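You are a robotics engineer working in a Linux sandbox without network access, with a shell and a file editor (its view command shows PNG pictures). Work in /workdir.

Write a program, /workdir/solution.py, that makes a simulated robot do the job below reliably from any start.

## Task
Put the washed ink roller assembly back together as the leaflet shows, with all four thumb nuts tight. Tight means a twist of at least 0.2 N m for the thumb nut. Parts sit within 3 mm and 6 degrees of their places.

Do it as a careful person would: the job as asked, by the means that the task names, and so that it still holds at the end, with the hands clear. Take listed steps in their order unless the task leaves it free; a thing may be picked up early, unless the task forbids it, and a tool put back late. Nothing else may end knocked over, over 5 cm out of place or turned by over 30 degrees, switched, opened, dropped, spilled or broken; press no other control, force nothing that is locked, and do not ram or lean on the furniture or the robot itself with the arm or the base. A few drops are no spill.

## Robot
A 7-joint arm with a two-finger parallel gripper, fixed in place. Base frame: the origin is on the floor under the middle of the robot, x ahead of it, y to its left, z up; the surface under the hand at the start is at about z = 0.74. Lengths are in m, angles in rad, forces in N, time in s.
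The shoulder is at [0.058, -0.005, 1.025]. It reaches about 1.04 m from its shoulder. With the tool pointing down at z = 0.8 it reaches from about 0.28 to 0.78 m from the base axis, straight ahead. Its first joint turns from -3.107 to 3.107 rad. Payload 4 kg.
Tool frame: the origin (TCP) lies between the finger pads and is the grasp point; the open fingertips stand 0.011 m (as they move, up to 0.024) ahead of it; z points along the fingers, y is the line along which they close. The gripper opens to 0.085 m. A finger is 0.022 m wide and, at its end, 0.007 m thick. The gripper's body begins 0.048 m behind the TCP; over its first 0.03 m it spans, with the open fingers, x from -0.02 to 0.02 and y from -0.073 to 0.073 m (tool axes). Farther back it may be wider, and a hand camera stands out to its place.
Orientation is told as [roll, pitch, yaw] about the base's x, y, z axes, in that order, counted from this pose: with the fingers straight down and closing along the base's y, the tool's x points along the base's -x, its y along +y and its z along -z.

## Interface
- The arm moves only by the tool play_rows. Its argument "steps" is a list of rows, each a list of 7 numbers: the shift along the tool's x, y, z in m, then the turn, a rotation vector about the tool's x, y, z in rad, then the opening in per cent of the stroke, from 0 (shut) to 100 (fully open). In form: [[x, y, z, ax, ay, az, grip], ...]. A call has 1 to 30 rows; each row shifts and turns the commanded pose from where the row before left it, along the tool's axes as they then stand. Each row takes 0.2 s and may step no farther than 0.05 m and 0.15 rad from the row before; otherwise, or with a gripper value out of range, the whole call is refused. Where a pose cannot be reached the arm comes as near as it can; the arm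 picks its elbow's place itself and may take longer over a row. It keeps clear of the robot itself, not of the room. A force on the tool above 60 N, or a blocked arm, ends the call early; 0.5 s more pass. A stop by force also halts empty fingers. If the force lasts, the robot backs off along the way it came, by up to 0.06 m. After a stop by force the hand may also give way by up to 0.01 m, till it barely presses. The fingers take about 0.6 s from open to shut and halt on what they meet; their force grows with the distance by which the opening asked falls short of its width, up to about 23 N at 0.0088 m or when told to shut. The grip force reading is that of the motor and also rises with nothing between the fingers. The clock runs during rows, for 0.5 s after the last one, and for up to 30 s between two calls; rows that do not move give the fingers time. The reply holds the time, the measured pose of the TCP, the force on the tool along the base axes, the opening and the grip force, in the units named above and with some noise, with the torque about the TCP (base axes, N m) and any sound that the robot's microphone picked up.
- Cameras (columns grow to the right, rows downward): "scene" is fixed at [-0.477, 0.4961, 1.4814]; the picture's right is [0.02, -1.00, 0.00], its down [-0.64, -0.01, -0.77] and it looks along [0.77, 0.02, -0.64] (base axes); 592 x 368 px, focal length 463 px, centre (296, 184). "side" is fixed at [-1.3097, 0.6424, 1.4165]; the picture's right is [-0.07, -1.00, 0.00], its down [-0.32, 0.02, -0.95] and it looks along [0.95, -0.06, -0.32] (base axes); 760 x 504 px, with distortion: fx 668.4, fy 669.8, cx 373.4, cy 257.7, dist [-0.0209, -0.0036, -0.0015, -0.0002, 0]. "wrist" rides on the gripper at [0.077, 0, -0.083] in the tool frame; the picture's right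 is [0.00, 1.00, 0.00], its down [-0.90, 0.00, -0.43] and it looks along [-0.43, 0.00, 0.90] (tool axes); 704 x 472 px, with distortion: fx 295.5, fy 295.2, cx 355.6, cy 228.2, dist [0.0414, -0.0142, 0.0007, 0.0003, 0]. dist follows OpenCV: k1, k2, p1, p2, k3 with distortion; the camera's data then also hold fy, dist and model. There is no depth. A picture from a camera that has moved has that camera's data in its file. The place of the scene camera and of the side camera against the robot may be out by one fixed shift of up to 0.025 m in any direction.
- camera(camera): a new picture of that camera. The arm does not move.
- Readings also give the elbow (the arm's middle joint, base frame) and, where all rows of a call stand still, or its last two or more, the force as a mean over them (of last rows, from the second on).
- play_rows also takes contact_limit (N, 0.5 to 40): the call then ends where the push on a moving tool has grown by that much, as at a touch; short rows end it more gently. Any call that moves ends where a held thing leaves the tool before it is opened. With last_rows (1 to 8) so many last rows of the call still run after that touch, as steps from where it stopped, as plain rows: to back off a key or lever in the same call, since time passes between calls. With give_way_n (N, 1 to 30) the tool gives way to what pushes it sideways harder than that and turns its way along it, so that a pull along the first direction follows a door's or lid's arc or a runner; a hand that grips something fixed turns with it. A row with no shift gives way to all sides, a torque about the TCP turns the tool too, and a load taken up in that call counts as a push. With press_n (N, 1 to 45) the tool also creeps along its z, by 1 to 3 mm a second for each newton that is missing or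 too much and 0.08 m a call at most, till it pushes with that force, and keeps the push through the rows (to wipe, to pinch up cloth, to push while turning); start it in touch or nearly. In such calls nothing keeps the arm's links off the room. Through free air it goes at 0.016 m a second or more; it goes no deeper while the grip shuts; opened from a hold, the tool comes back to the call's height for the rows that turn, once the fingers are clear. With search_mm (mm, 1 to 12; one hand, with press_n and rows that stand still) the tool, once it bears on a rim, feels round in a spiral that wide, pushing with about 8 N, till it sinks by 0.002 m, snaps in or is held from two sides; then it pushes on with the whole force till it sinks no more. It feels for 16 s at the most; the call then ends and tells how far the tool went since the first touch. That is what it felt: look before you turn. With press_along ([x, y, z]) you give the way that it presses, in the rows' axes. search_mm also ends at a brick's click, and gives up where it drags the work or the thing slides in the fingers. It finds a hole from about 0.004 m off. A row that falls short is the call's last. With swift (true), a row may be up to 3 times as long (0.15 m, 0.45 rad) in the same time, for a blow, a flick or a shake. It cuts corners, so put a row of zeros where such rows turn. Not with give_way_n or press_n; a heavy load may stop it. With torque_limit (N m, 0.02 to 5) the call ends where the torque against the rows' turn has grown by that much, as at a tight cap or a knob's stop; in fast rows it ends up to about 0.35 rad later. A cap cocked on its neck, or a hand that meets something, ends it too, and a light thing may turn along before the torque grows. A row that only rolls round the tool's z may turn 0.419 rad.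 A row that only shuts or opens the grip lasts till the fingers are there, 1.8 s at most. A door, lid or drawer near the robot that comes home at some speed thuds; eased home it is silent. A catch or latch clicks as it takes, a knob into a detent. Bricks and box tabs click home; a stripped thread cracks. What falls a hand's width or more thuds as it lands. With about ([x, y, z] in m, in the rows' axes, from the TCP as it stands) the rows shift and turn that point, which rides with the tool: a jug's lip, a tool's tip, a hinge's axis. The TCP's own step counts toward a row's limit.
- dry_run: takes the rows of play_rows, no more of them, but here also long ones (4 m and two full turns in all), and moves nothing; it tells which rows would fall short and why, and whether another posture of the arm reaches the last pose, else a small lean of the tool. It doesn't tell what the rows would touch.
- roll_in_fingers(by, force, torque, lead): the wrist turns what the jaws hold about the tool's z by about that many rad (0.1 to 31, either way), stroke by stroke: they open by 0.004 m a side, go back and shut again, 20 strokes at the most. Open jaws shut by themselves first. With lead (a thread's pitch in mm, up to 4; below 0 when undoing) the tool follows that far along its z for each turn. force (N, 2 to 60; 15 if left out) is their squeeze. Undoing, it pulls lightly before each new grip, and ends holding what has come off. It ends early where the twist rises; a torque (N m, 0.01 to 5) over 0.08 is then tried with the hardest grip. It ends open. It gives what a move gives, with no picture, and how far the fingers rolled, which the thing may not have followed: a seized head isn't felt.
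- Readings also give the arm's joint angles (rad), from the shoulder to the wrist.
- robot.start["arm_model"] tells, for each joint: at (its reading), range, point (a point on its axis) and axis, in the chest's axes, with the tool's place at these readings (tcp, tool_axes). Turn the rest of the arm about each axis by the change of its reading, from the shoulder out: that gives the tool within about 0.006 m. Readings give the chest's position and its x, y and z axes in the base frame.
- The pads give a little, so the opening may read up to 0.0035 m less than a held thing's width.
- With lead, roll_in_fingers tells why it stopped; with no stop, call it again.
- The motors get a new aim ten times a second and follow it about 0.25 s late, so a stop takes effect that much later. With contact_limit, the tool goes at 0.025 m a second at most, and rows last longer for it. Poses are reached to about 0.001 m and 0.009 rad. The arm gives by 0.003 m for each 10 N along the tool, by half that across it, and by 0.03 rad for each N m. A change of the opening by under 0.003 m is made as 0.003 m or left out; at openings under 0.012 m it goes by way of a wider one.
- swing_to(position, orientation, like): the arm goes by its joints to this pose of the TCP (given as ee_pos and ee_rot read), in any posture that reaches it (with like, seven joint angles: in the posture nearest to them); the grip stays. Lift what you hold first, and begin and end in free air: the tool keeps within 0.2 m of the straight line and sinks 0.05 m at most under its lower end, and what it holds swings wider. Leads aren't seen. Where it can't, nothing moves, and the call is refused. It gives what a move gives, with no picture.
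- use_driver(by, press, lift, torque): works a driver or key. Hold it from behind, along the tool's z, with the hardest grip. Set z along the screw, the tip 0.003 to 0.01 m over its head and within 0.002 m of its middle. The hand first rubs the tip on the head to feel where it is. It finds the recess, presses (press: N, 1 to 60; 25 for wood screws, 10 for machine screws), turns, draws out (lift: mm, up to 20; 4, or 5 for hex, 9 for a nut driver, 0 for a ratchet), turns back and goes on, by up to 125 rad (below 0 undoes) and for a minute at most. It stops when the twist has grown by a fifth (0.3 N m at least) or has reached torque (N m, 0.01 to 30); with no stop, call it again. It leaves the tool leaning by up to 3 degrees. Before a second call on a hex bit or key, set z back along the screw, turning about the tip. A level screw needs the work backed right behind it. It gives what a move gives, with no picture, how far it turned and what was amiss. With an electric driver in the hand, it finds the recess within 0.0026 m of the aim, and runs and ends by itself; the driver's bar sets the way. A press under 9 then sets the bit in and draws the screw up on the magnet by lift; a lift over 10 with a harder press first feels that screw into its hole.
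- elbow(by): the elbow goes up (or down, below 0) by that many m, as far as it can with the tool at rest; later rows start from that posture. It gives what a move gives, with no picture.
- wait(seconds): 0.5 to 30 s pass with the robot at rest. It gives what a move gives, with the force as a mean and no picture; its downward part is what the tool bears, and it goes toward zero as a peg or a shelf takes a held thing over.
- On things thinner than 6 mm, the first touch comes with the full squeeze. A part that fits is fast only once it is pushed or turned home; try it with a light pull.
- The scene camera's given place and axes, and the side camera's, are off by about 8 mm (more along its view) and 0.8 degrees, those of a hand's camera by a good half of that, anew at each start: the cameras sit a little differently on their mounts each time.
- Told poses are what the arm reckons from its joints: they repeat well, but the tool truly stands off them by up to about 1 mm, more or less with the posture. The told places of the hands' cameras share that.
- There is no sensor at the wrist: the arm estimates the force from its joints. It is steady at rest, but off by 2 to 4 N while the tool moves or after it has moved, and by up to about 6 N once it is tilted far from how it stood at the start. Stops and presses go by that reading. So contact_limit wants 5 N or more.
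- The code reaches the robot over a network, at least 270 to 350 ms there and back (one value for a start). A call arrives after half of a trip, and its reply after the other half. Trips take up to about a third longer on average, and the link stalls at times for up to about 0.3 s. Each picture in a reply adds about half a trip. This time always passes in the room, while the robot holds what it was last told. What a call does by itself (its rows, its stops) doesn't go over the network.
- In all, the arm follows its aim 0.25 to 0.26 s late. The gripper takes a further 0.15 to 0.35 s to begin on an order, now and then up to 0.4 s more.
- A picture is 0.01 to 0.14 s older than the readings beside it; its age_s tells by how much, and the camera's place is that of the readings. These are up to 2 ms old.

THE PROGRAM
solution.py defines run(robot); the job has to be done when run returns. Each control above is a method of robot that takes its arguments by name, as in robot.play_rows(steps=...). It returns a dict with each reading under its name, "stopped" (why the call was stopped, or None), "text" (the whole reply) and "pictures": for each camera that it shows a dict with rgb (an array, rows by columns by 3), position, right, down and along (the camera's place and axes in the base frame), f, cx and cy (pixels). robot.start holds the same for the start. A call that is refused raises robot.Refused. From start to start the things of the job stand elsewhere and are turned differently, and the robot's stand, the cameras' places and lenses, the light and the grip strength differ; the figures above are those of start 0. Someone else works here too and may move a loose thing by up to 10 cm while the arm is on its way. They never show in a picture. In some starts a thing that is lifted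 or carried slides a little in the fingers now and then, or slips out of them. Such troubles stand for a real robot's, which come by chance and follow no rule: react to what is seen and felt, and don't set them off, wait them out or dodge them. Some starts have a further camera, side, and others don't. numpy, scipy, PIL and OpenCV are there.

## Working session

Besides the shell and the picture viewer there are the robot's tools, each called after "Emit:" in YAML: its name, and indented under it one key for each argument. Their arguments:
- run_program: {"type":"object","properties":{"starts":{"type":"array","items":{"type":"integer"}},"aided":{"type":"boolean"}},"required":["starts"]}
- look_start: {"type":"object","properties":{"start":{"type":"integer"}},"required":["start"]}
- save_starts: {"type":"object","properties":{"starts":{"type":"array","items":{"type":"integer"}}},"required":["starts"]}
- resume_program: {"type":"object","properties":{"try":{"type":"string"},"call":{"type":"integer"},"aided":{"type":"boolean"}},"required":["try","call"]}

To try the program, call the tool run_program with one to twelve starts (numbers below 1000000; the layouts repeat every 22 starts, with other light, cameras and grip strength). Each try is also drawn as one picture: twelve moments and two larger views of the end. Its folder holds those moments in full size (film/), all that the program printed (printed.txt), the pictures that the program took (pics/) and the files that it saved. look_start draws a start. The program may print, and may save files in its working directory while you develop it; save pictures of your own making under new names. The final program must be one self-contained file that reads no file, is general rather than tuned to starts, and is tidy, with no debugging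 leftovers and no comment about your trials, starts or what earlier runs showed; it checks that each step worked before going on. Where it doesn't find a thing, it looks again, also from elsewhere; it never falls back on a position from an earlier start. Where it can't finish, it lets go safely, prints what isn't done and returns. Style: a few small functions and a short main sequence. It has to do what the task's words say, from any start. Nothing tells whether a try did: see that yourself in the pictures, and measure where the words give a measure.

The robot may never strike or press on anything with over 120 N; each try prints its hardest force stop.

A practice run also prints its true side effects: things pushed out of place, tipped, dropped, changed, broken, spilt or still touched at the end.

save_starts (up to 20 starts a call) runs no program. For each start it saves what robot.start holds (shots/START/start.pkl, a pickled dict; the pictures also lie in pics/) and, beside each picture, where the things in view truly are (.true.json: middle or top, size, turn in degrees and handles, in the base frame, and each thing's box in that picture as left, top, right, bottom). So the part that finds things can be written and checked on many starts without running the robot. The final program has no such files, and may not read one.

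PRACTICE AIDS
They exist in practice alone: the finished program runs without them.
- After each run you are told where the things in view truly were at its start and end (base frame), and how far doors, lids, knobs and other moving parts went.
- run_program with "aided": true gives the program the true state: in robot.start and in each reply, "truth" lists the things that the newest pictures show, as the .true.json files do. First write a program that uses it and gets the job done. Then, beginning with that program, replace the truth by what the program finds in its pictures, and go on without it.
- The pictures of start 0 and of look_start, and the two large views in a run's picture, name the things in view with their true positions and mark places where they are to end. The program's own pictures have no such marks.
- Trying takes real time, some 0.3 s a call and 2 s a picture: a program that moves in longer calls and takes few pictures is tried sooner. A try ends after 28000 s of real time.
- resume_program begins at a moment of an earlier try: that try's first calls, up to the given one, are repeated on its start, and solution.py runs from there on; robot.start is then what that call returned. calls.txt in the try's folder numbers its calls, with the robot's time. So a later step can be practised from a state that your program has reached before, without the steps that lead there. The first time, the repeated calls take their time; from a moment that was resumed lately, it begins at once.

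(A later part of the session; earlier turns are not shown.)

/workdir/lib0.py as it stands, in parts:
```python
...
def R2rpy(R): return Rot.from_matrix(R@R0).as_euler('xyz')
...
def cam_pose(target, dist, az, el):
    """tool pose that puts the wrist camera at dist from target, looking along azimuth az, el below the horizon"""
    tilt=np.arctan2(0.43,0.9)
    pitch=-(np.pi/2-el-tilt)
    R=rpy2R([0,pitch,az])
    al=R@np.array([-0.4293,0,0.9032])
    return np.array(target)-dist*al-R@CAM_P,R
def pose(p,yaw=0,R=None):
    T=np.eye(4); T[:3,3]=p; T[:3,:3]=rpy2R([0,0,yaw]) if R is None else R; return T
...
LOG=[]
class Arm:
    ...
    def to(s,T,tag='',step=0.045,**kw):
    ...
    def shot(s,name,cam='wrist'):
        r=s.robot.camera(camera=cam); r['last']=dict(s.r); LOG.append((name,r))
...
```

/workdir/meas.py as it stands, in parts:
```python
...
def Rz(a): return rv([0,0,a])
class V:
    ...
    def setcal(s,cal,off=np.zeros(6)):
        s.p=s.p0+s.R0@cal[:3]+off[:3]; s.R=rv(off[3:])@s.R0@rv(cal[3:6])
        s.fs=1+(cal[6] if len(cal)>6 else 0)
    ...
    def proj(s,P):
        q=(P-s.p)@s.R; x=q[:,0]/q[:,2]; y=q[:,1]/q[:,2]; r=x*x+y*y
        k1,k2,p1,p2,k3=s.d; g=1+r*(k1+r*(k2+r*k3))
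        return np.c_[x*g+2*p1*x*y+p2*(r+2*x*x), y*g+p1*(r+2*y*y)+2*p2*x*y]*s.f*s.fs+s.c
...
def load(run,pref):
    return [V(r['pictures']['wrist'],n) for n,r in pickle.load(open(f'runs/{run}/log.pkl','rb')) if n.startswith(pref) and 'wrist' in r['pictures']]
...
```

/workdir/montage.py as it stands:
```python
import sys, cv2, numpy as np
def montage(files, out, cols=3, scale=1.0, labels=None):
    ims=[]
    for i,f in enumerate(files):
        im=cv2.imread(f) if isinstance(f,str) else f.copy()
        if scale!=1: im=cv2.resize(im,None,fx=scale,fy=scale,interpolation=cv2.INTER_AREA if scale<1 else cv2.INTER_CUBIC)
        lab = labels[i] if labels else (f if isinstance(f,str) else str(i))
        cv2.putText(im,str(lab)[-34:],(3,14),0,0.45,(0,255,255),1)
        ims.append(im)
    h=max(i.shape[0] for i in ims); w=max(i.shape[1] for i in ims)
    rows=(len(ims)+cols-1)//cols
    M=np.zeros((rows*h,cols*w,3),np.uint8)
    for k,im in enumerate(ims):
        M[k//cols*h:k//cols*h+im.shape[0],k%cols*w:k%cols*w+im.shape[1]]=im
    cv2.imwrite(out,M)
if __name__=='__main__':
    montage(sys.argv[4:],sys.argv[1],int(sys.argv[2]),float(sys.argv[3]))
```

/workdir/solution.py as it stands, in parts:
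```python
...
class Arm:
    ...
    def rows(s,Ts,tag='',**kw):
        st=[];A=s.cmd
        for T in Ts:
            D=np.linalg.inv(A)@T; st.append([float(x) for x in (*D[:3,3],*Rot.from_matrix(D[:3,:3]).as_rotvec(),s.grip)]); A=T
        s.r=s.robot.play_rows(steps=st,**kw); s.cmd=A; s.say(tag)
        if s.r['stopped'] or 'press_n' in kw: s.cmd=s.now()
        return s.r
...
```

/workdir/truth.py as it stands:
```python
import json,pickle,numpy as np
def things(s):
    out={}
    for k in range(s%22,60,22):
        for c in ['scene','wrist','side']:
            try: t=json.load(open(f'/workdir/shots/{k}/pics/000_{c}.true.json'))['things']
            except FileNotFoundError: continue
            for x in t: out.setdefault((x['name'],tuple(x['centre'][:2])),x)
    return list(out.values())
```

View /workdir/tmp/a.png

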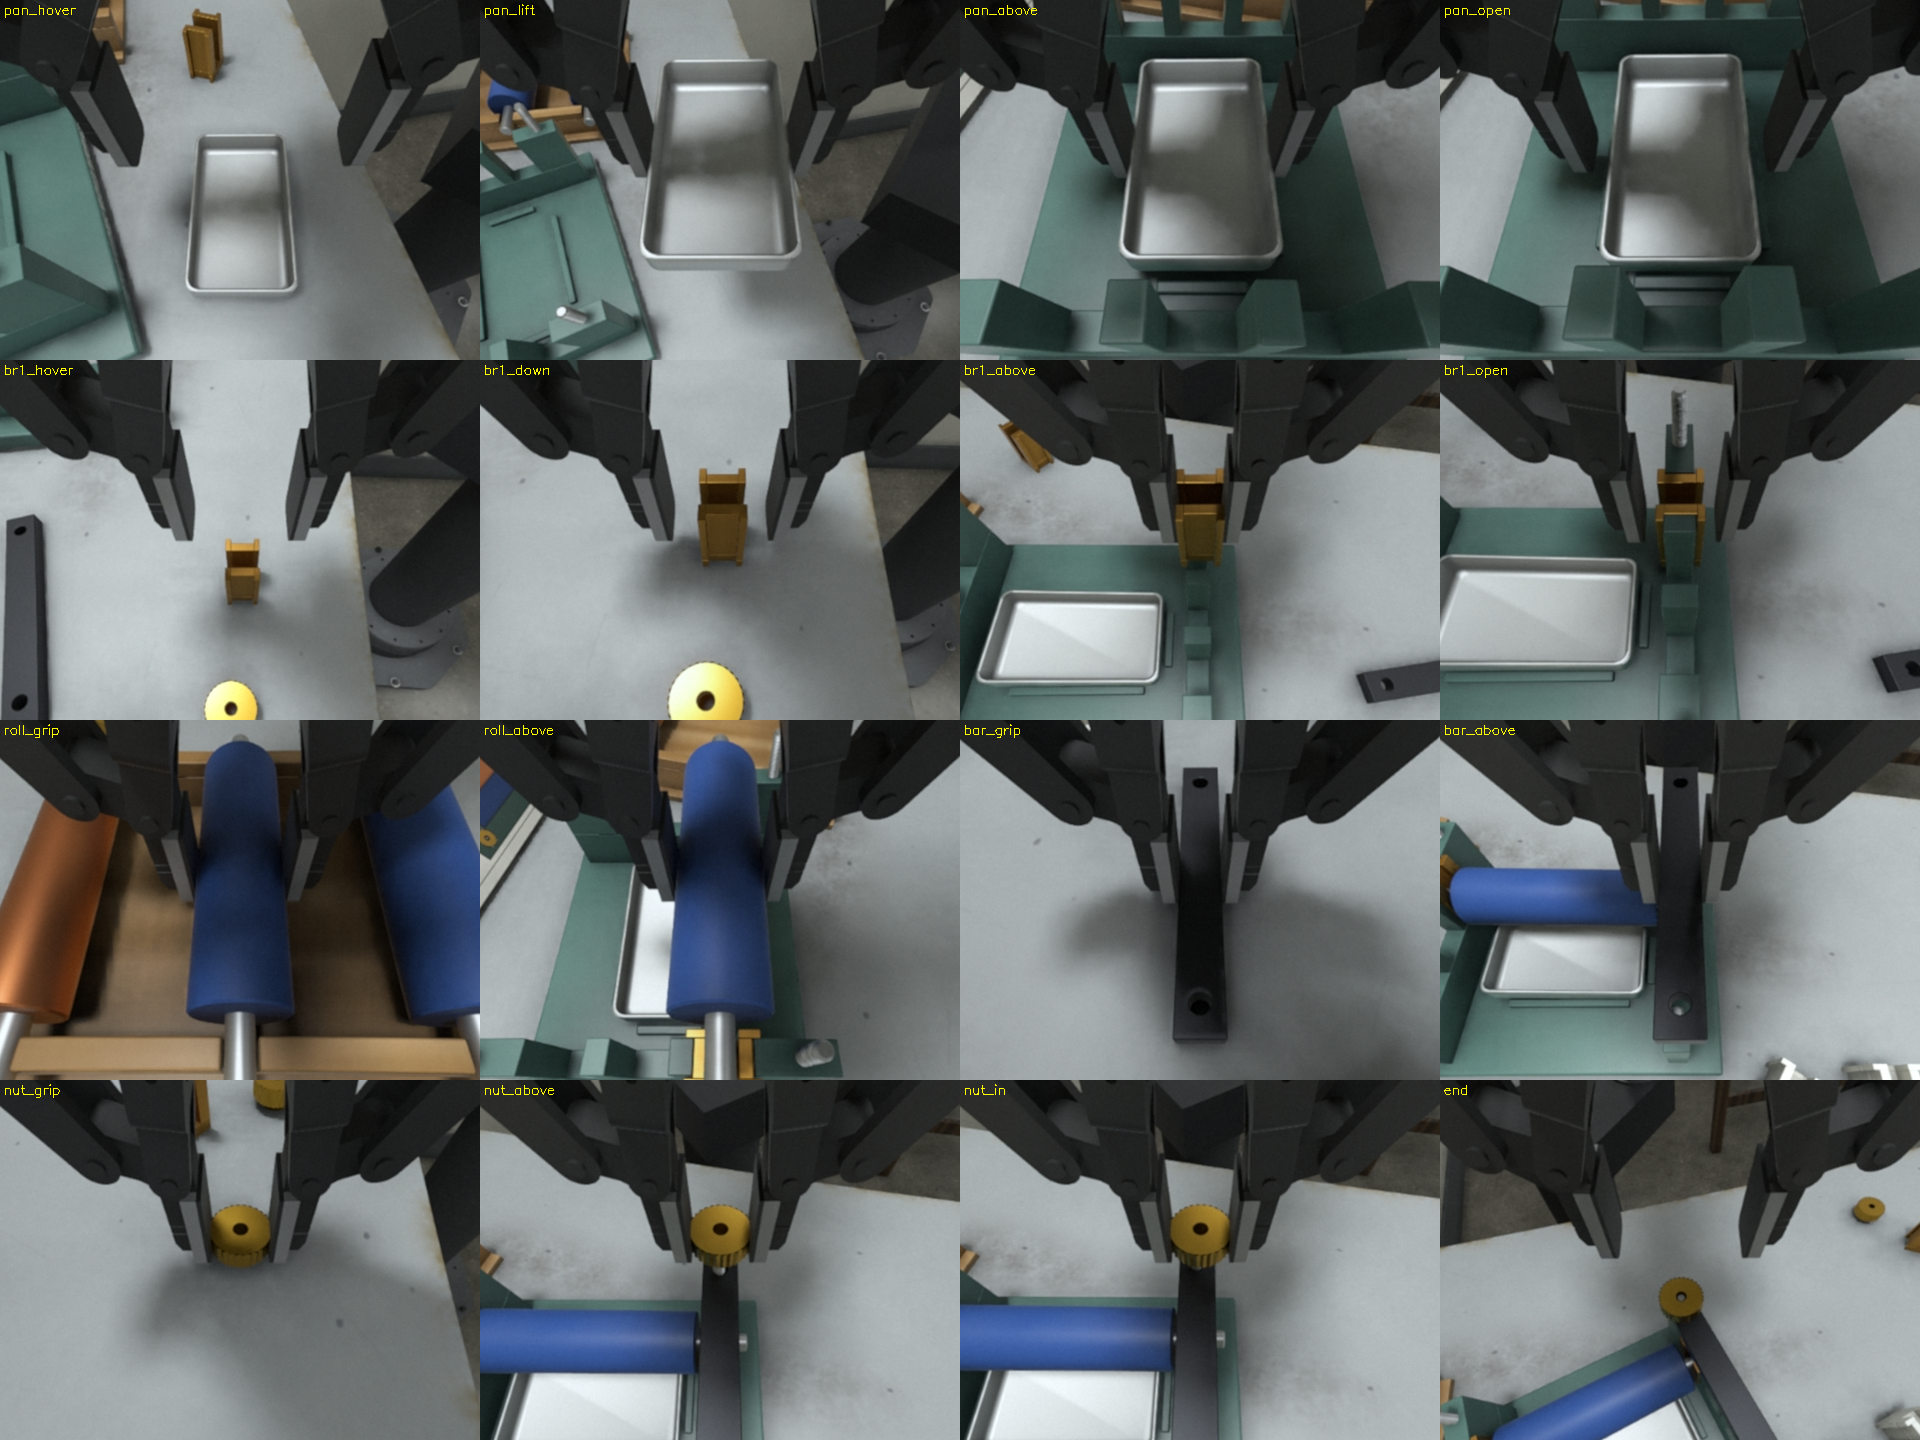

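```bash
cd /workdir; export OMP_NUM_THREADS=1 GAM=2.2; cat > m3.py <<'E'
from meas import *
_,_,cal=pickle.load(open('tmp/fr2.2.pkl','rb'))
vs={v.name:v for v in load('003_start0','')}
for v in vs.values(): v.setcal(cal)
def px(x,y): return np.array([703-(x%986+.5)/1.4+.5,471-(y%661+.5)/1.4+.5])
obs={'TL':[('leaf1',218,153)],'TR':[('leaf2',1704,154)],'BL':[('leaf1',285,612),('leaf2',1045,612),('leaf3',296,1146),('leaf4',1064,1146)],'BR':[('leaf1',895,630),('leaf2',1646,624),('leaf3',880,1159),('leaf4',1637,1156)]}
def corners(x):
    cx,cy,a,W,L,t,z0=x; R=Rz(a)
    f=lambda s,u: R@[u*L*np.cos(t),s*W/2,z0+u*L*np.sin(t)]+[cx,cy,.7405]
    return dict(BL=f(1,0),BR=f(-1,0),TL=f(1,1),TR=f(-1,1))
def res(x):
    c=corners(x); return np.concatenate([vs[n].proj(c[k][None])[0]-px(a,b) for k,o in obs.items() for n,a,b in o])
r=least_squares(res,[.48,.56,.8,.36,.27,1.0,0]); print(np.round(r.x,4),np.degrees(r.x[[2,5]]),np.round(r.fun,1))
x=r.x
import json
from montage import montage
# overlay on several pictures
out=[]
for n in ['leaf0','frame147']:
    v=vs[n]; im=v.rgb[...,::-1].copy(); c=corners(x); P=np.array([c[k] for k in('BL','BR','TR','TL','BL')])
    P=np.vstack([np.linspace(P[i],P[i+1],30) for i in range(4)])
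    for p in v.proj(P): cv2.circle(im,tuple(int(t) for t in p),1,(0,0,255),-1)
    out.append(im[::-1,::-1].copy())
# rack, rectified on the plane of its rails
for v in load('004_start0','roll')[:2]:
    v.setcal(cal); g=np.mgrid[-140:140:.6,-140:140:.6].reshape(2,-1).T/1000
    for z in (0.029,):
        P=np.c_[g[:,1],g[:,0],np.full(len(g),z)]@Rz(np.radians(-48.1)).T+[0.546,0.3047,.7405]
        n=int(len(g)**.5); uv=v.proj(P).astype(np.float32).reshape(n,n,2); im=cv2.remap(v.rgb[...,::-1],uv[...,0],uv[...,1],1)
        for k in range(-140,141,20): cv2.line(im,(int((k+140)/.6),0),(int((k+140)/.6),8),(0,255,255)); cv2.line(im,(0,int((k+140)/.6)),(8,int((k+140)/.6)),(0,255,255))
        out.append(im)
out.append(cv2.imread('runs/004_start0/pics/'+sorted(f for f in __import__('os').listdir('runs/004_start0/pics') if 'side.png' in f)[-1])[60:400,150:600])
out[-1]=cv2.resize(out[-1],None,fx=1.5,fy=1.5)
out.append(cv2.resize(cv2.imread('shots/12/pics/000_scene.png')[0:250,170:560],None,fx=1.8,fy=1.8))
montage(out,'tmp/a.png',3,0.9)
E
python3 m3.py
```

```text
[0.4697 0.5714 0.7878 0.4222 0.3021 1.0398 0.0024] [45.13639581 59.57463644] [-1.2 -0.1 -1.5  0.   0.1 -0.  -0.1 -0.3  0.2 -0.1  1.6 -0.6 -0.1  1.2
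  0.7  0.5  0.6 -0.7  0.8 -0.1]Traceback (most recent call last):
  File "/workdir/m3.py", line 22, in <module>
    for p in v.proj(P): cv2.circle(im,tuple(int(t) for t in p),1,(0,0,255),-1)
                        ~~~~~~~~~~^^^^^^^^^^^^^^^^^^^^^^^^^^^^^^^^^^^^^^^^^^^^
cv2.error: OpenCV(4.12.0) :-1: error: (-5:Bad argument) in function 'circle'
> Overload resolution failed:
>  - Can't parse 'center'. Sequence item with index 0 has a wrong type
>  - Can't parse 'center'. Sequence item with index 0 has a wrong type
```

View /workdir/tmp/a.png

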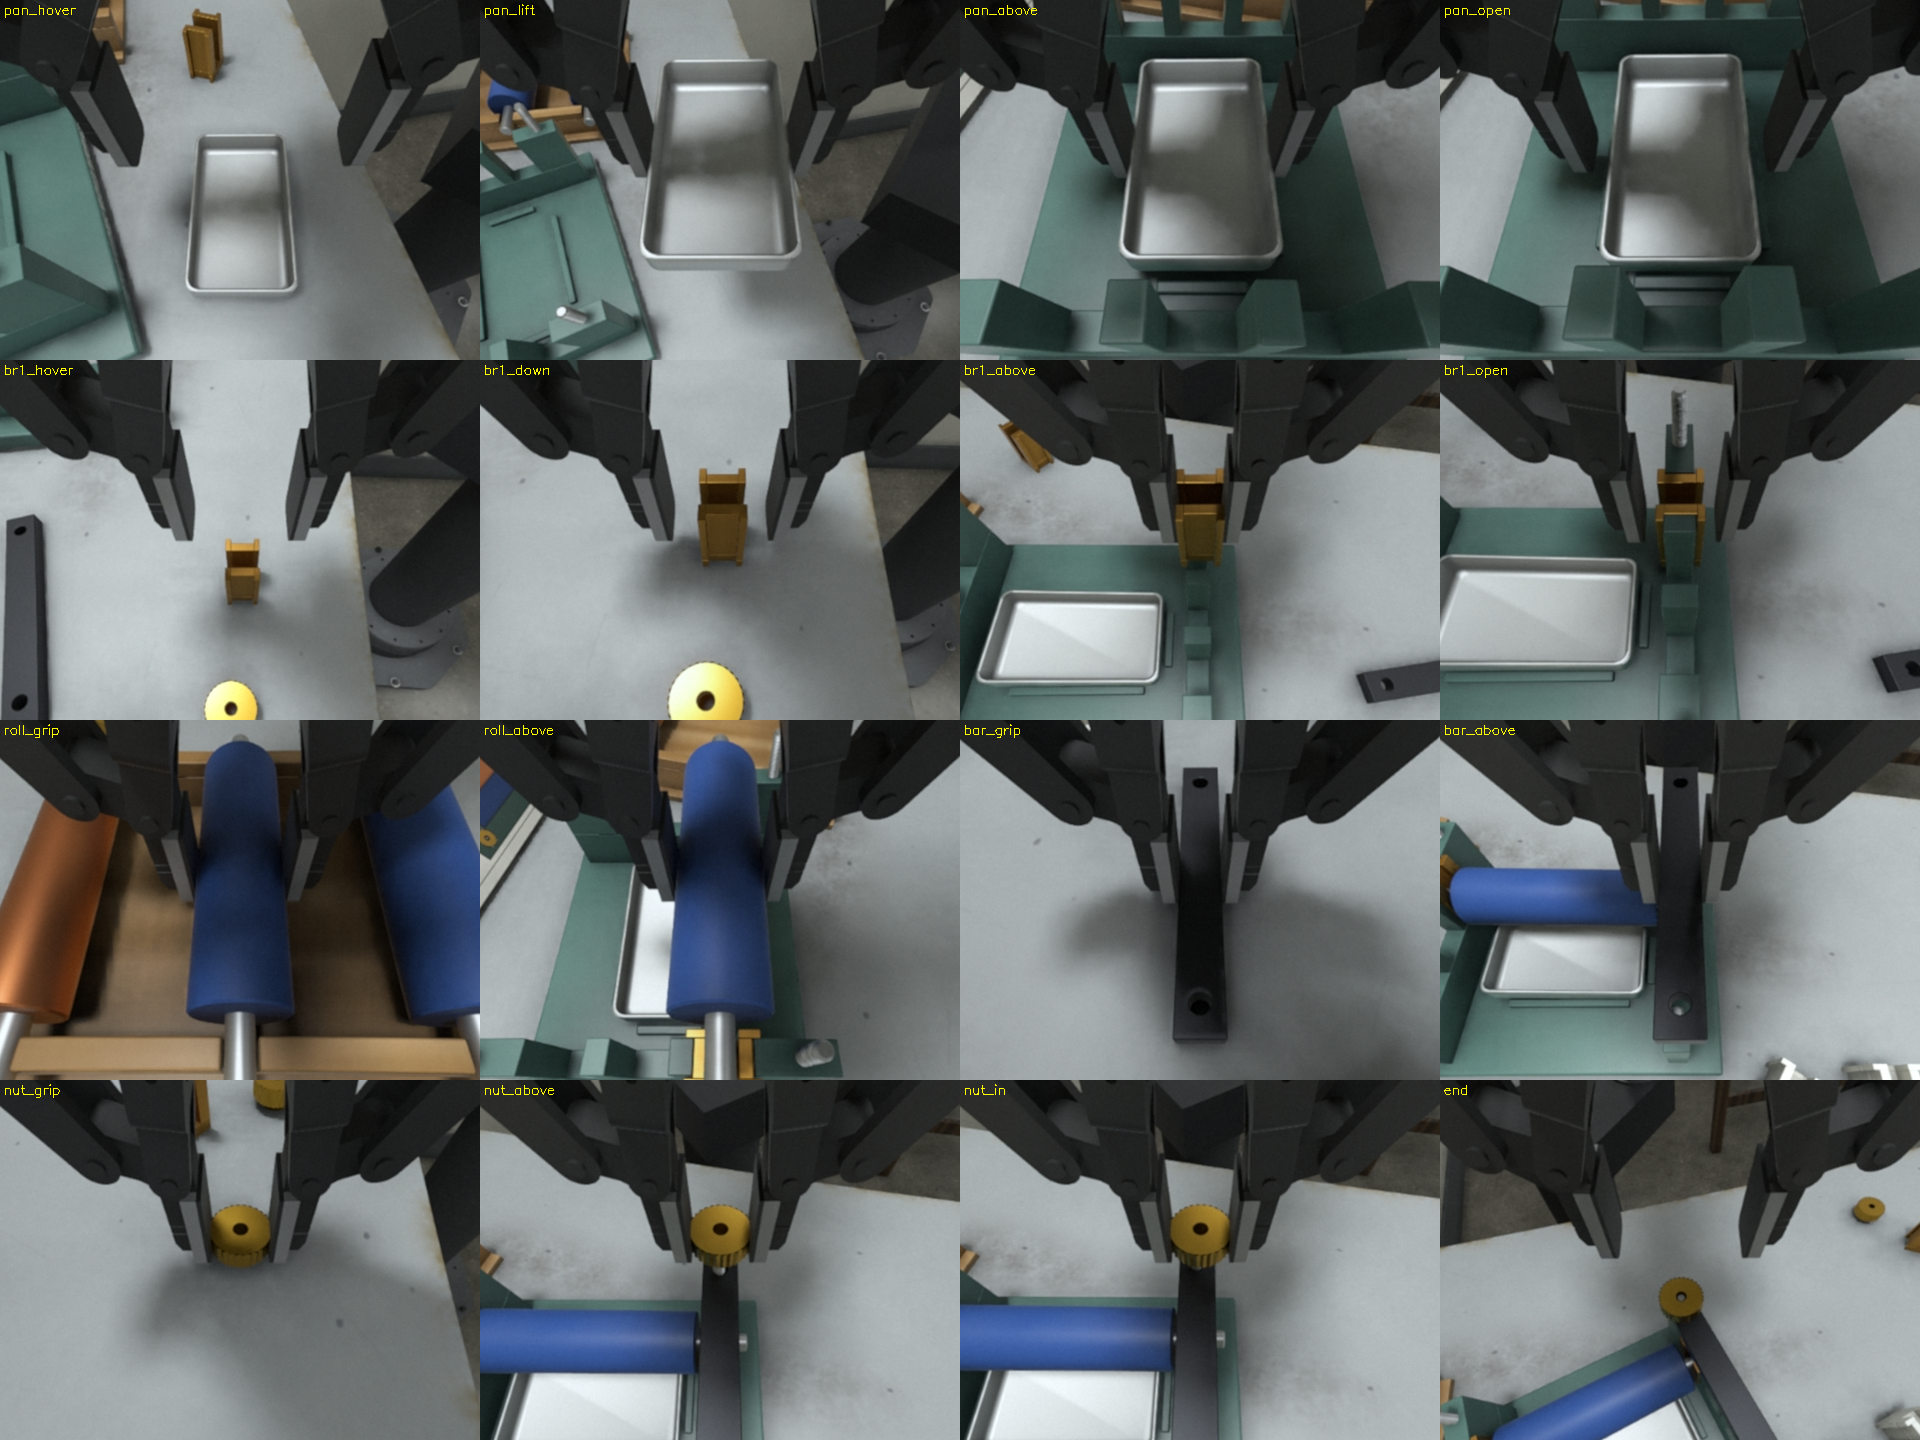

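```bash
cd /workdir; export OMP_NUM_THREADS=1 GAM=2.2; sed -i 's/for p in v.proj(P):/for p in np.clip(v.proj(P),-1e3,1e3):/' m3.py; python3 m3.py >/dev/null && echo ok
```

```text
ok
```

View /workdir/tmp/a.png

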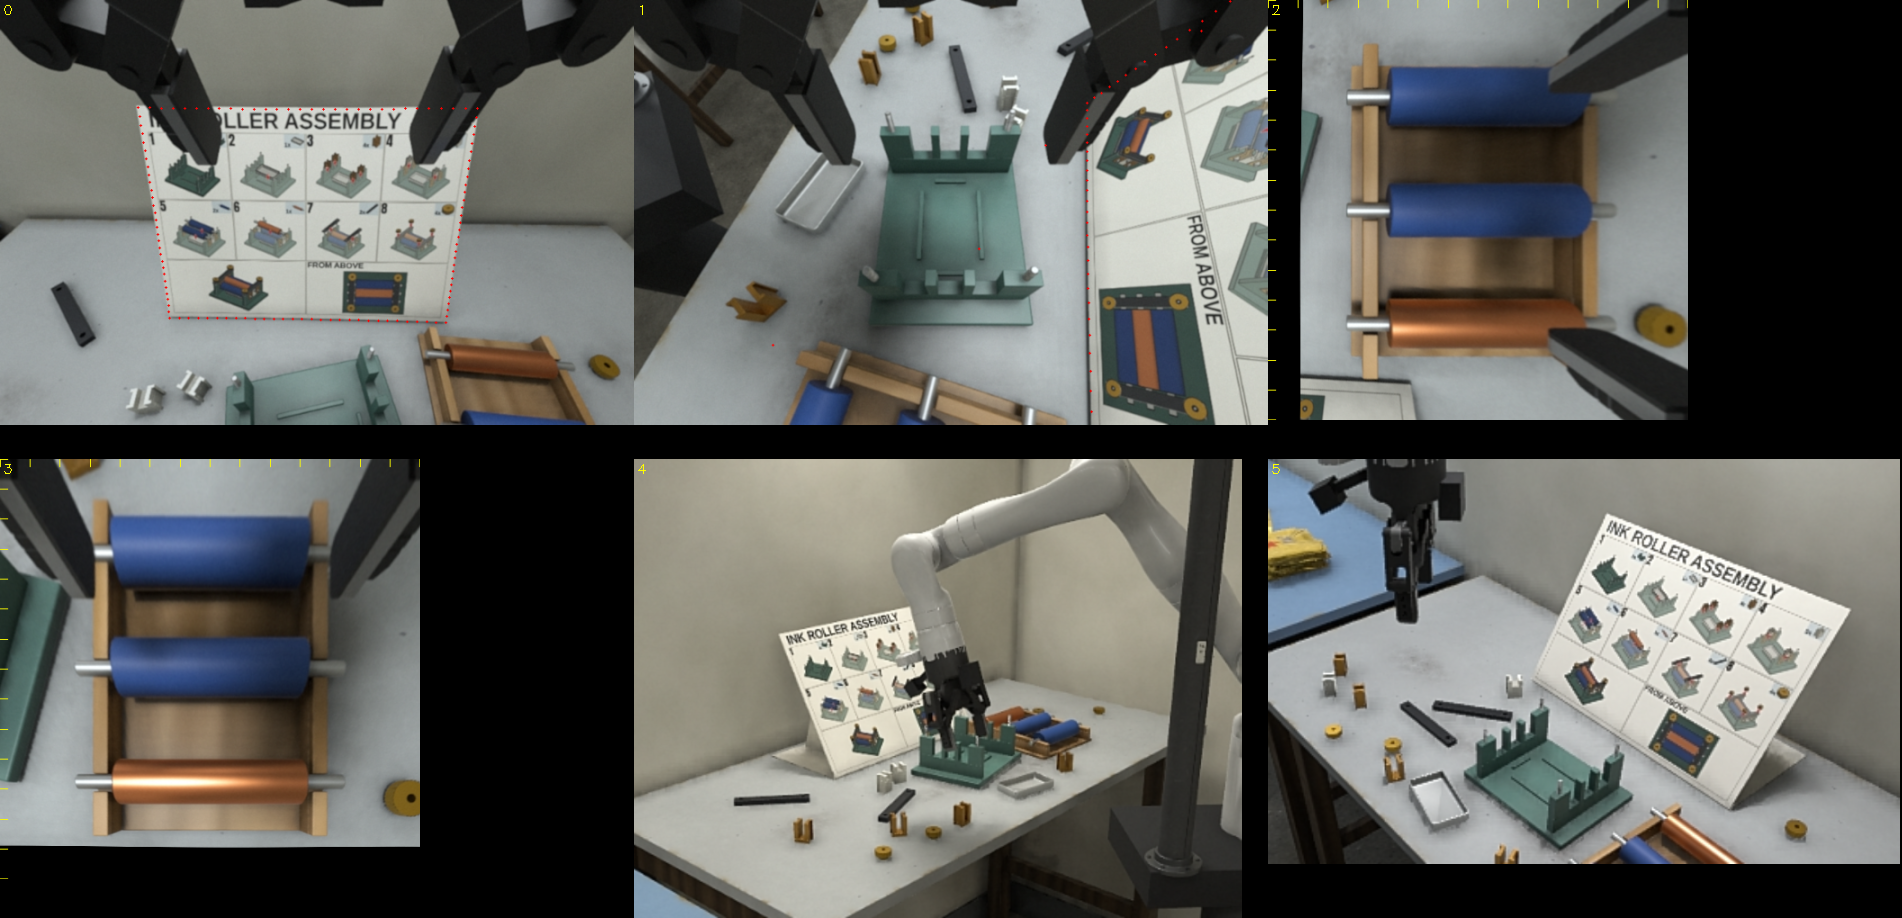

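```bash
cd /workdir; python3 - <<'E'
from truth import *
o=[]
for s in range(40):
    d=pickle.load(open(f'shots/{s}/start.pkl','rb')); c=d['pictures']['scene']
    h=c['position']+c['along']*(0.74-c['position'][2])/c['along'][2]
    az=lambda p:np.degrees(np.arctan2(p[1],p[0]-.06)); A=[az(x['centre']) for x in things(s)]
    fr=[x for x in things(s) if x['name']=='roller frame'][0]
    o.append([az(h),min(A)-az(h),max(A)-az(h),az(fr['centre'])-az(h),np.hypot(h[0]-.06,h[1]),az(d['ee_pos'])-az(h),d['joint angles'][6]])
o=np.array(o); print(o.min(0).round(2),o.max(0).round(2),sep='\n')
E
cat lib0.py > solution.py; cat >> solution.py <<'E'
r_=np.radians
def polar(r,az,z): return np.array([0.06+r*np.cos(az),r*np.sin(az),z])
def run(robot):
    a=Arm(robot); a.say=lambda t:None
    c=robot.start['pictures']['scene']
    h=c['position']+c['along']*(0.74-c['position'][2])/c['along'][2]; az0=np.arctan2(h[1],h[0]-.06)
    fr=[x for x in robot.start['truth'] if x['name']=='roller frame'][0]
    F=np.array(fr['centre']); F[2]=0.78; fa=np.arctan2(F[1],F[0]-.06)
    azs=az0+r_(np.linspace(72,-48,7))
    like=None
    for k,az in enumerate(azs):
        T=pose(polar(0.56,az,1.04),az-np.pi/2)
        if k==0:
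            a.r=robot.swing_to(position=T[:3,3].tolist(),orientation=R2rpy(T[:3,:3]).tolist(),like=[az,0.5,0,1.0,0,1.5,1.57]); a.cmd=T
        else: a.to(T)
        a.shot('survey%d'%k)
    a.to(pose(polar(0.5,fa,1.04),fa-np.pi/2))
    for k,(rel,el) in enumerate([(-45,64.6),(-90,50),(-135,78),(-225,70),(-300,64.6)]):
        p,R=cam_pose(F,0.27,fa+r_(rel),r_(el))
        p[:2]-=0.04*np.array([np.cos(fa),np.sin(fa)])
        a.to(pose(p,R=R)); a.shot('cal%d'%k); print(k,a.r['joint angles'],a.r['stopped'],a.r['clock'])
    for n,r in LOG: r.pop('truth',None)
    pickle.dump(LOG,open('log.pkl','wb'))
E
```

```text
[ 10.29 -67.38  21.26 -16.05   0.44 -47.66  -2.87]
[ 68.1  -27.74  49.98   7.62   0.66  45.53   2.54]
```

Emit:
run_program:
  starts: [2,13,17,20]
  aided: true

```text
start 2: the program crashed; ended at 0 s after 1 calls; force stops 0; side effects: none; picture: runs/006_start2/film.png
truly, at the start (base frame, m): roller frame middle [0.42, 0.506, 0.789], turned -137.0 degrees; drip pan middle [0.334, 0.336, 0.748], turned -105.0 degrees; bronze bearing middle [0.252, 0.521, 0.758], turned 134.0 degrees; bronze bearing middle [0.115, 0.599, 0.758], turned 90.0 degrees; nylon bearing middle [0.281, 0.449, 0.758], turned 101.0 degrees; nylon bearing middle [0.287, 0.708, 0.758], turned 118.0 degrees; bronze bearing middle [0.095, 0.545, 0.758], turned -32.0 degrees; bronze bearing middle [0.237, 0.386, 0.758], turned -115.0 degrees; rubber roller middle [0.548, 0.251, 0.769], turned -31.0 degrees; copper roller middle [0.586, 0.316, 0.769], turned -31.0 degrees; rubber roller middle [0.509, 0.187, 0.769], turned -31.0 degrees; keeper bar middle [0.263, 0.793, 0.745], turned 147.0 degrees; keeper bar middle [0.002, 0.757, 0.745], turned 112.0 degrees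; thumb nut middle [0.173, 0.616, 0.747], turned -95.0 degrees; thumb nut middle [0.099, 0.659, 0.747], turned 166.0 degrees; thumb nut middle [0.544, 0.45, 0.747], turned 123.0 degrees
truly, at the end (base frame, m): roller frame middle [0.42, 0.506, 0.789], turned -137.0 degrees; drip pan middle [0.334, 0.336, 0.748], turned -105.0 degrees; bronze bearing middle [0.252, 0.521, 0.758], turned 134.0 degrees; bronze bearing middle [0.115, 0.599, 0.758], turned 90.0 degrees; nylon bearing middle [0.281, 0.449, 0.758], turned 101.0 degrees; nylon bearing middle [0.287, 0.708, 0.758], turned 118.0 degrees; bronze bearing middle [0.095, 0.545, 0.758], turned -32.0 degrees; bronze bearing middle [0.237, 0.386, 0.758], turned -115.0 degrees; rubber roller middle [0.548, 0.251, 0.769], turned -31.0 degrees; copper roller middle [0.586, 0.316, 0.769], turned -31.0 degrees; rubber roller middle [0.509, 0.187, 0.769], turned -31.0 degrees; keeper bar middle [0.263, 0.793, 0.745], turned 147.0 degrees; keeper bar middle [0.002, 0.757, 0.745], turned 112.0 degrees; thumb nut middle [0.173, 0.616, 0.747], turned -95.0 degrees; thumb nut middle [0.099, 0.659, 0.747], turned 166.0 degrees; thumb nut middle [0.544, 0.45, 0.747], turned 123.0 degrees
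Traceback (most recent call last):
  File "solution.py", line 61, in run
    a.r=robot.swing_to(position=T[:3,3].tolist(),orientation=R2rpy(T[:3,:3]).tolist(),like=[az,0.5,0,1.0,0,1.5,1.57]); a.cmd=T
        ~~~~~~~~~~~~~~^^^^^^^^^^^^^^^^^^^^^^^^^^^^^^^^^^^^^^^^^^^^^^^^^^^^^^^^^^^^^^^^^^^^^^^^^^^^^^^^^^^^^^^^^^^^^^^
Refused: it found no way there; nothing moved

start 13: the program crashed; ended at 0 s after 1 calls; force stops 0; side effects: none; picture: runs/006_start13/film.png
truly, at the start (base frame, m): roller frame middle [0.354, 0.472, 0.789], turned -50.0 degrees; drip pan middle [0.303, 0.288, 0.748], turned 12.0 degrees; bronze bearing middle [0.474, 0.517, 0.758], turned 166.0 degrees; bronze bearing middle [0.237, 0.598, 0.758], turned -92.0 degrees; nylon bearing middle [0.351, 0.839, 0.758], turned -47.0 degrees; nylon bearing middle [0.167, 0.51, 0.758], turned -93.0 degrees; bronze bearing middle [0.103, 0.686, 0.758], turned -19.0 degrees; bronze bearing middle [0.277, 0.379, 0.758], turned 128.0 degrees; rubber roller middle [0.524, 0.26, 0.769], turned -59.0 degrees; copper roller middle [0.588, 0.299, 0.769], turned -59.0 degrees; rubber roller middle [0.46, 0.222, 0.769], turned -59.0 degrees; keeper bar middle [0.127, 0.627, 0.745], turned 138.0 degrees; keeper bar middle [0.082, 0.517, 0.745], turned 51.0 degrees; thumb nut middle [-0.02, 0.733, 0.747], turned -160.0 degrees; thumb nut middle [0.087, 0.808, 0.747], turned 108.0 degrees; thumb nut middle [0.406, 0.143, 0.747], turned -109.0 degrees
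truly, at the end (base frame, m): roller frame middle [0.354, 0.472, 0.789], turned -50.0 degrees; drip pan middle [0.303, 0.288, 0.748], turned 12.0 degrees; bronze bearing middle [0.474, 0.517, 0.758], turned 166.0 degrees; bronze bearing middle [0.237, 0.598, 0.758], turned -92.0 degrees; nylon bearing middle [0.351, 0.839, 0.758], turned -47.0 degrees; nylon bearing middle [0.167, 0.51, 0.758], turned -93.0 degrees; bronze bearing middle [0.103, 0.686, 0.758], turned -19.0 degrees; bronze bearing middle [0.277, 0.379, 0.758], turned 128.0 degrees; rubber roller middle [0.524, 0.26, 0.769], turned -59.0 degrees; copper roller middle [0.588, 0.299, 0.769], turned -59.0 degrees; rubber roller middle [0.46, 0.222, 0.769], turned -59.0 degrees; keeper bar middle [0.127, 0.627, 0.745], turned 138.0 degrees; keeper bar middle [0.082, 0.517, 0.745], turned 51.0 degrees; thumb nut middle [-0.02, 0.733, 0.747], turned -160.0 degrees; thumb nut middle [0.087, 0.808, 0.747], turned 108.0 degrees; thumb nut middle [0.406, 0.143, 0.747], turned -109.0 degrees
Traceback (most recent call last):
  File "solution.py", line 61, in run
    a.r=robot.swing_to(position=T[:3,3].tolist(),orientation=R2rpy(T[:3,:3]).tolist(),like=[az,0.5,0,1.0,0,1.5,1.57]); a.cmd=T
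        ~~~~~~~~~~~~~~^^^^^^^^^^^^^^^^^^^^^^^^^^^^^^^^^^^^^^^^^^^^^^^^^^^^^^^^^^^^^^^^^^^^^^^^^^^^^^^^^^^^^^^^^^^^^^^
Refused: it found no way there; nothing moved

start 17: the program crashed; ended at 0 s after 1 calls; force stops 0; side effects: none; picture: runs/006_start17/film.png
truly, at the start (base frame, m): roller frame middle [0.414, 0.389, 0.789], turned -31.0 degrees; drip pan middle [0.364, 0.203, 0.748], turned 125.0 degrees; bronze bearing middle [0.307, 0.306, 0.758], turned 27.0 degrees; bronze bearing middle [0.212, 0.512, 0.758], turned 116.0 degrees; nylon bearing middle [0.188, 0.6, 0.758], turned -40.0 degrees; nylon bearing middle [0.28, 0.596, 0.758], turned -40.0 degrees; bronze bearing middle [0.267, 0.455, 0.758], turned -109.0 degrees; bronze bearing middle [0.104, 0.448, 0.758], turned -134.0 degrees; rubber roller middle [0.594, 0.17, 0.769], turned -57.0 degrees; copper roller middle [0.657, 0.21, 0.769], turned -57.0 degrees; rubber roller middle [0.531, 0.13, 0.769], turned -57.0 degrees; keeper bar middle [0.317, 0.552, 0.745], turned 153.0 degrees; keeper bar middle [0.284, 0.726, 0.745], turned -146.0 degrees; thumb nut middle [0.109, 0.527, 0.747], turned -99.0 degrees; thumb nut middle [0.122, 0.784, 0.747], turned -138.0 degrees; thumb nut middle [0.661, -0.028, 0.747], turned -147.0 degrees
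truly, at the end (base frame, m): roller frame middle [0.414, 0.389, 0.789], turned -31.0 degrees; drip pan middle [0.364, 0.203, 0.748], turned 125.0 degrees; bronze bearing middle [0.307, 0.306, 0.758], turned 27.0 degrees; bronze bearing middle [0.212, 0.512, 0.758], turned 116.0 degrees; nylon bearing middle [0.188, 0.6, 0.758], turned -40.0 degrees; nylon bearing middle [0.28, 0.596, 0.758], turned -40.0 degrees; bronze bearing middle [0.267, 0.455, 0.758], turned -109.0 degrees; bronze bearing middle [0.104, 0.448, 0.758], turned -134.0 degrees; rubber roller middle [0.594, 0.17, 0.769], turned -57.0 degrees; copper roller middle [0.657, 0.21, 0.769], turned -57.0 degrees; rubber roller middle [0.531, 0.13, 0.769], turned -57.0 degrees; keeper bar middle [0.317, 0.552, 0.745], turned 153.0 degrees; keeper bar middle [0.284, 0.726, 0.745], turned -146.0 degrees; thumb nut middle [0.109, 0.527, 0.747], turned -99.0 degrees; thumb nut middle [0.122, 0.784, 0.747], turned -138.0 degrees; thumb nut middle [0.661, -0.028, 0.747], turned -147.0 degrees
Traceback (most recent call last):
  File "solution.py", line 61, in run
    a.r=robot.swing_to(position=T[:3,3].tolist(),orientation=R2rpy(T[:3,:3]).tolist(),like=[az,0.5,0,1.0,0,1.5,1.57]); a.cmd=T
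        ~~~~~~~~~~~~~~^^^^^^^^^^^^^^^^^^^^^^^^^^^^^^^^^^^^^^^^^^^^^^^^^^^^^^^^^^^^^^^^^^^^^^^^^^^^^^^^^^^^^^^^^^^^^^^
Refused: it found no way there; nothing moved

start 20: the program crashed; ended at 0 s after 1 calls; force stops 0; side effects: none; picture: runs/006_start20/film.png
truly, at the start (base frame, m): roller frame middle [0.434, 0.571, 0.789], turned 133.0 degrees; drip pan middle [0.366, 0.387, 0.748], turned 66.0 degrees; bronze bearing middle [0.291, 0.53, 0.758], turned -45.0 degrees; bronze bearing middle [0.068, 0.721, 0.758], turned -155.0 degrees; nylon bearing middle [0.596, 0.518, 0.758], turned 48.0 degrees; nylon bearing middle [0.284, 0.446, 0.758], turned -25.0 degrees; bronze bearing middle [0.221, 0.533, 0.758], turned -45.0 degrees; bronze bearing middle [0.305, 0.636, 0.758], turned 36.0 degrees; rubber roller middle [0.566, 0.348, 0.769], turned -45.0 degrees; copper roller middle [0.619, 0.401, 0.769], turned -45.0 degrees; rubber roller middle [0.513, 0.295, 0.769], turned -45.0 degrees; keeper bar middle [0.307, 0.776, 0.745], turned 172.0 degrees; keeper bar middle [0.116, 0.674, 0.745], turned -66.0 degrees; thumb nut middle [0.176, 0.621, 0.747], turned -90.0 degrees; thumb nut middle [0.266, 0.666, 0.747], turned -166.0 degrees; thumb nut middle [0.455, 0.241, 0.747], turned 79.0 degrees
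truly, at the end (base frame, m): roller frame middle [0.434, 0.571, 0.789], turned 133.0 degrees; drip pan middle [0.366, 0.387, 0.748], turned 66.0 degrees; bronze bearing middle [0.291, 0.53, 0.758], turned -45.0 degrees; bronze bearing middle [0.068, 0.721, 0.758], turned -155.0 degrees; nylon bearing middle [0.596, 0.518, 0.758], turned 48.0 degrees; nylon bearing middle [0.284, 0.446, 0.758], turned -25.0 degrees; bronze bearing middle [0.221, 0.533, 0.758], turned -45.0 degrees; bronze bearing middle [0.305, 0.636, 0.758], turned 36.0 degrees; rubber roller middle [0.566, 0.348, 0.769], turned -45.0 degrees; copper roller middle [0.619, 0.401, 0.769], turned -45.0 degrees; rubber roller middle [0.513, 0.295, 0.769], turned -45.0 degrees; keeper bar middle [0.307, 0.776, 0.745], turned 172.0 degrees; keeper bar middle [0.116, 0.674, 0.745], turned -66.0 degrees; thumb nut middle [0.176, 0.621, 0.747], turned -90.0 degrees; thumb nut middle [0.266, 0.666, 0.747], turned -166.0 degrees; thumb nut middle [0.455, 0.241, 0.747], turned 79.0 degrees
Traceback (most recent call last):
  File "solution.py", line 61, in run
    a.r=robot.swing_to(position=T[:3,3].tolist(),orientation=R2rpy(T[:3,:3]).tolist(),like=[az,0.5,0,1.0,0,1.5,1.57]); a.cmd=T
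        ~~~~~~~~~~~~~~^^^^^^^^^^^^^^^^^^^^^^^^^^^^^^^^^^^^^^^^^^^^^^^^^^^^^^^^^^^^^^^^^^^^^^^^^^^^^^^^^^^^^^^^^^^^^^^
Refused: it found no way there; nothing moved
```

```bash
cd /workdir; ls -d --full-time -l runs/*/solution.py runs/*/log.pkl | tail -14 | cut -c30-; df -h . | tail -1
```

```text
6199 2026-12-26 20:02:37.481258995 +0000 runs/003_start0/log.pkl
2184 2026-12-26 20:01:54.065513043 +0000 runs/003_start0/solution.py
5563 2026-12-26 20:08:00.261272610 +0000 runs/004_start0/log.pkl
2304 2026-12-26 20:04:32.295361057 +0000 runs/004_start0/solution.py
7135 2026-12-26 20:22:21.733308945 +0000 runs/005_start0/log.pkl
5435 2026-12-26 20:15:12.540732036 +0000 runs/005_start0/solution.py
3968 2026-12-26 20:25:20.179320193 +0000 runs/006_start13/solution.py
3968 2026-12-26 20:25:17.938799740 +0000 runs/006_start17/solution.py
3968 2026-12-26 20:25:20.094180652 +0000 runs/006_start2/solution.py
3968 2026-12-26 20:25:19.990351998 +0000 runs/006_start20/solution.py
/dev/vda        252G  1.7G   80G   3% /
```

```bash
cd /workdir; python3 - <<'E'
s=open('solution.py').read()
s=s.replace("azs=az0+r_(np.linspace(72,-48,7))","azs=az0+r_(np.linspace(48,-52,6))\n    if a.rel(a.cmd)<-np.pi and robot.start['joint angles'][6]>0:\n        a.to(pose(a.cmd[:3,3],-0.01)) if False else a.rows([pose(a.cmd[:3,3],-0.14*k) for k in range(1,9)])")
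i=s.index("        if k==0:"); j=s.index("        a.shot('survey")
s=s[:i]+"        a.to(T); print(a.r['joint angles'],a.r['stopped'])\n"+s[j:]
s=s.replace("print(k,a.r['joint angles'],a.r['stopped'],a.r['clock'])","print(k,a.r['joint angles'],a.r['stopped'])")
s=s.replace("    for n,r in LOG: r.pop","    print('.\\n'*1200)\n    for n,r in LOG: r.pop")
open('solution.py','w').write(s)
E
sed -i "s/^    print('.\\\\n'\*1200)//" solution.py; tail -22 solution.py
```

```text
def run(robot):
    a=Arm(robot); a.say=lambda t:None
    c=robot.start['pictures']['scene']
    h=c['position']+c['along']*(0.74-c['position'][2])/c['along'][2]; az0=np.arctan2(h[1],h[0]-.06)
    fr=[x for x in robot.start['truth'] if x['name']=='roller frame'][0]
    F=np.array(fr['centre']); F[2]=0.78; fa=np.arctan2(F[1],F[0]-.06)
    azs=az0+r_(np.linspace(48,-52,6))
    if a.rel(a.cmd)<-np.pi and robot.start['joint angles'][6]>0:
        a.to(pose(a.cmd[:3,3],-0.01)) if False else a.rows([pose(a.cmd[:3,3],-0.14*k) for k in range(1,9)])
    like=None
    for k,az in enumerate(azs):
        T=pose(polar(0.56,az,1.04),az-np.pi/2)
        a.to(T); print(a.r['joint angles'],a.r['stopped'])
        a.shot('survey%d'%k)
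    a.to(pose(polar(0.5,fa,1.04),fa-np.pi/2))
    for k,(rel,el) in enumerate([(-45,64.6),(-90,50),(-135,78),(-225,70),(-300,64.6)]):
        p,R=cam_pose(F,0.27,fa+r_(rel),r_(el))
        p[:2]-=0.04*np.array([np.cos(fa),np.sin(fa)])
        a.to(pose(p,R=R)); a.shot('cal%d'%k); print(k,a.r['joint angles'],a.r['stopped'])

    for n,r in LOG: r.pop('truth',None)
    pickle.dump(LOG,open('log.pkl','wb'))
```

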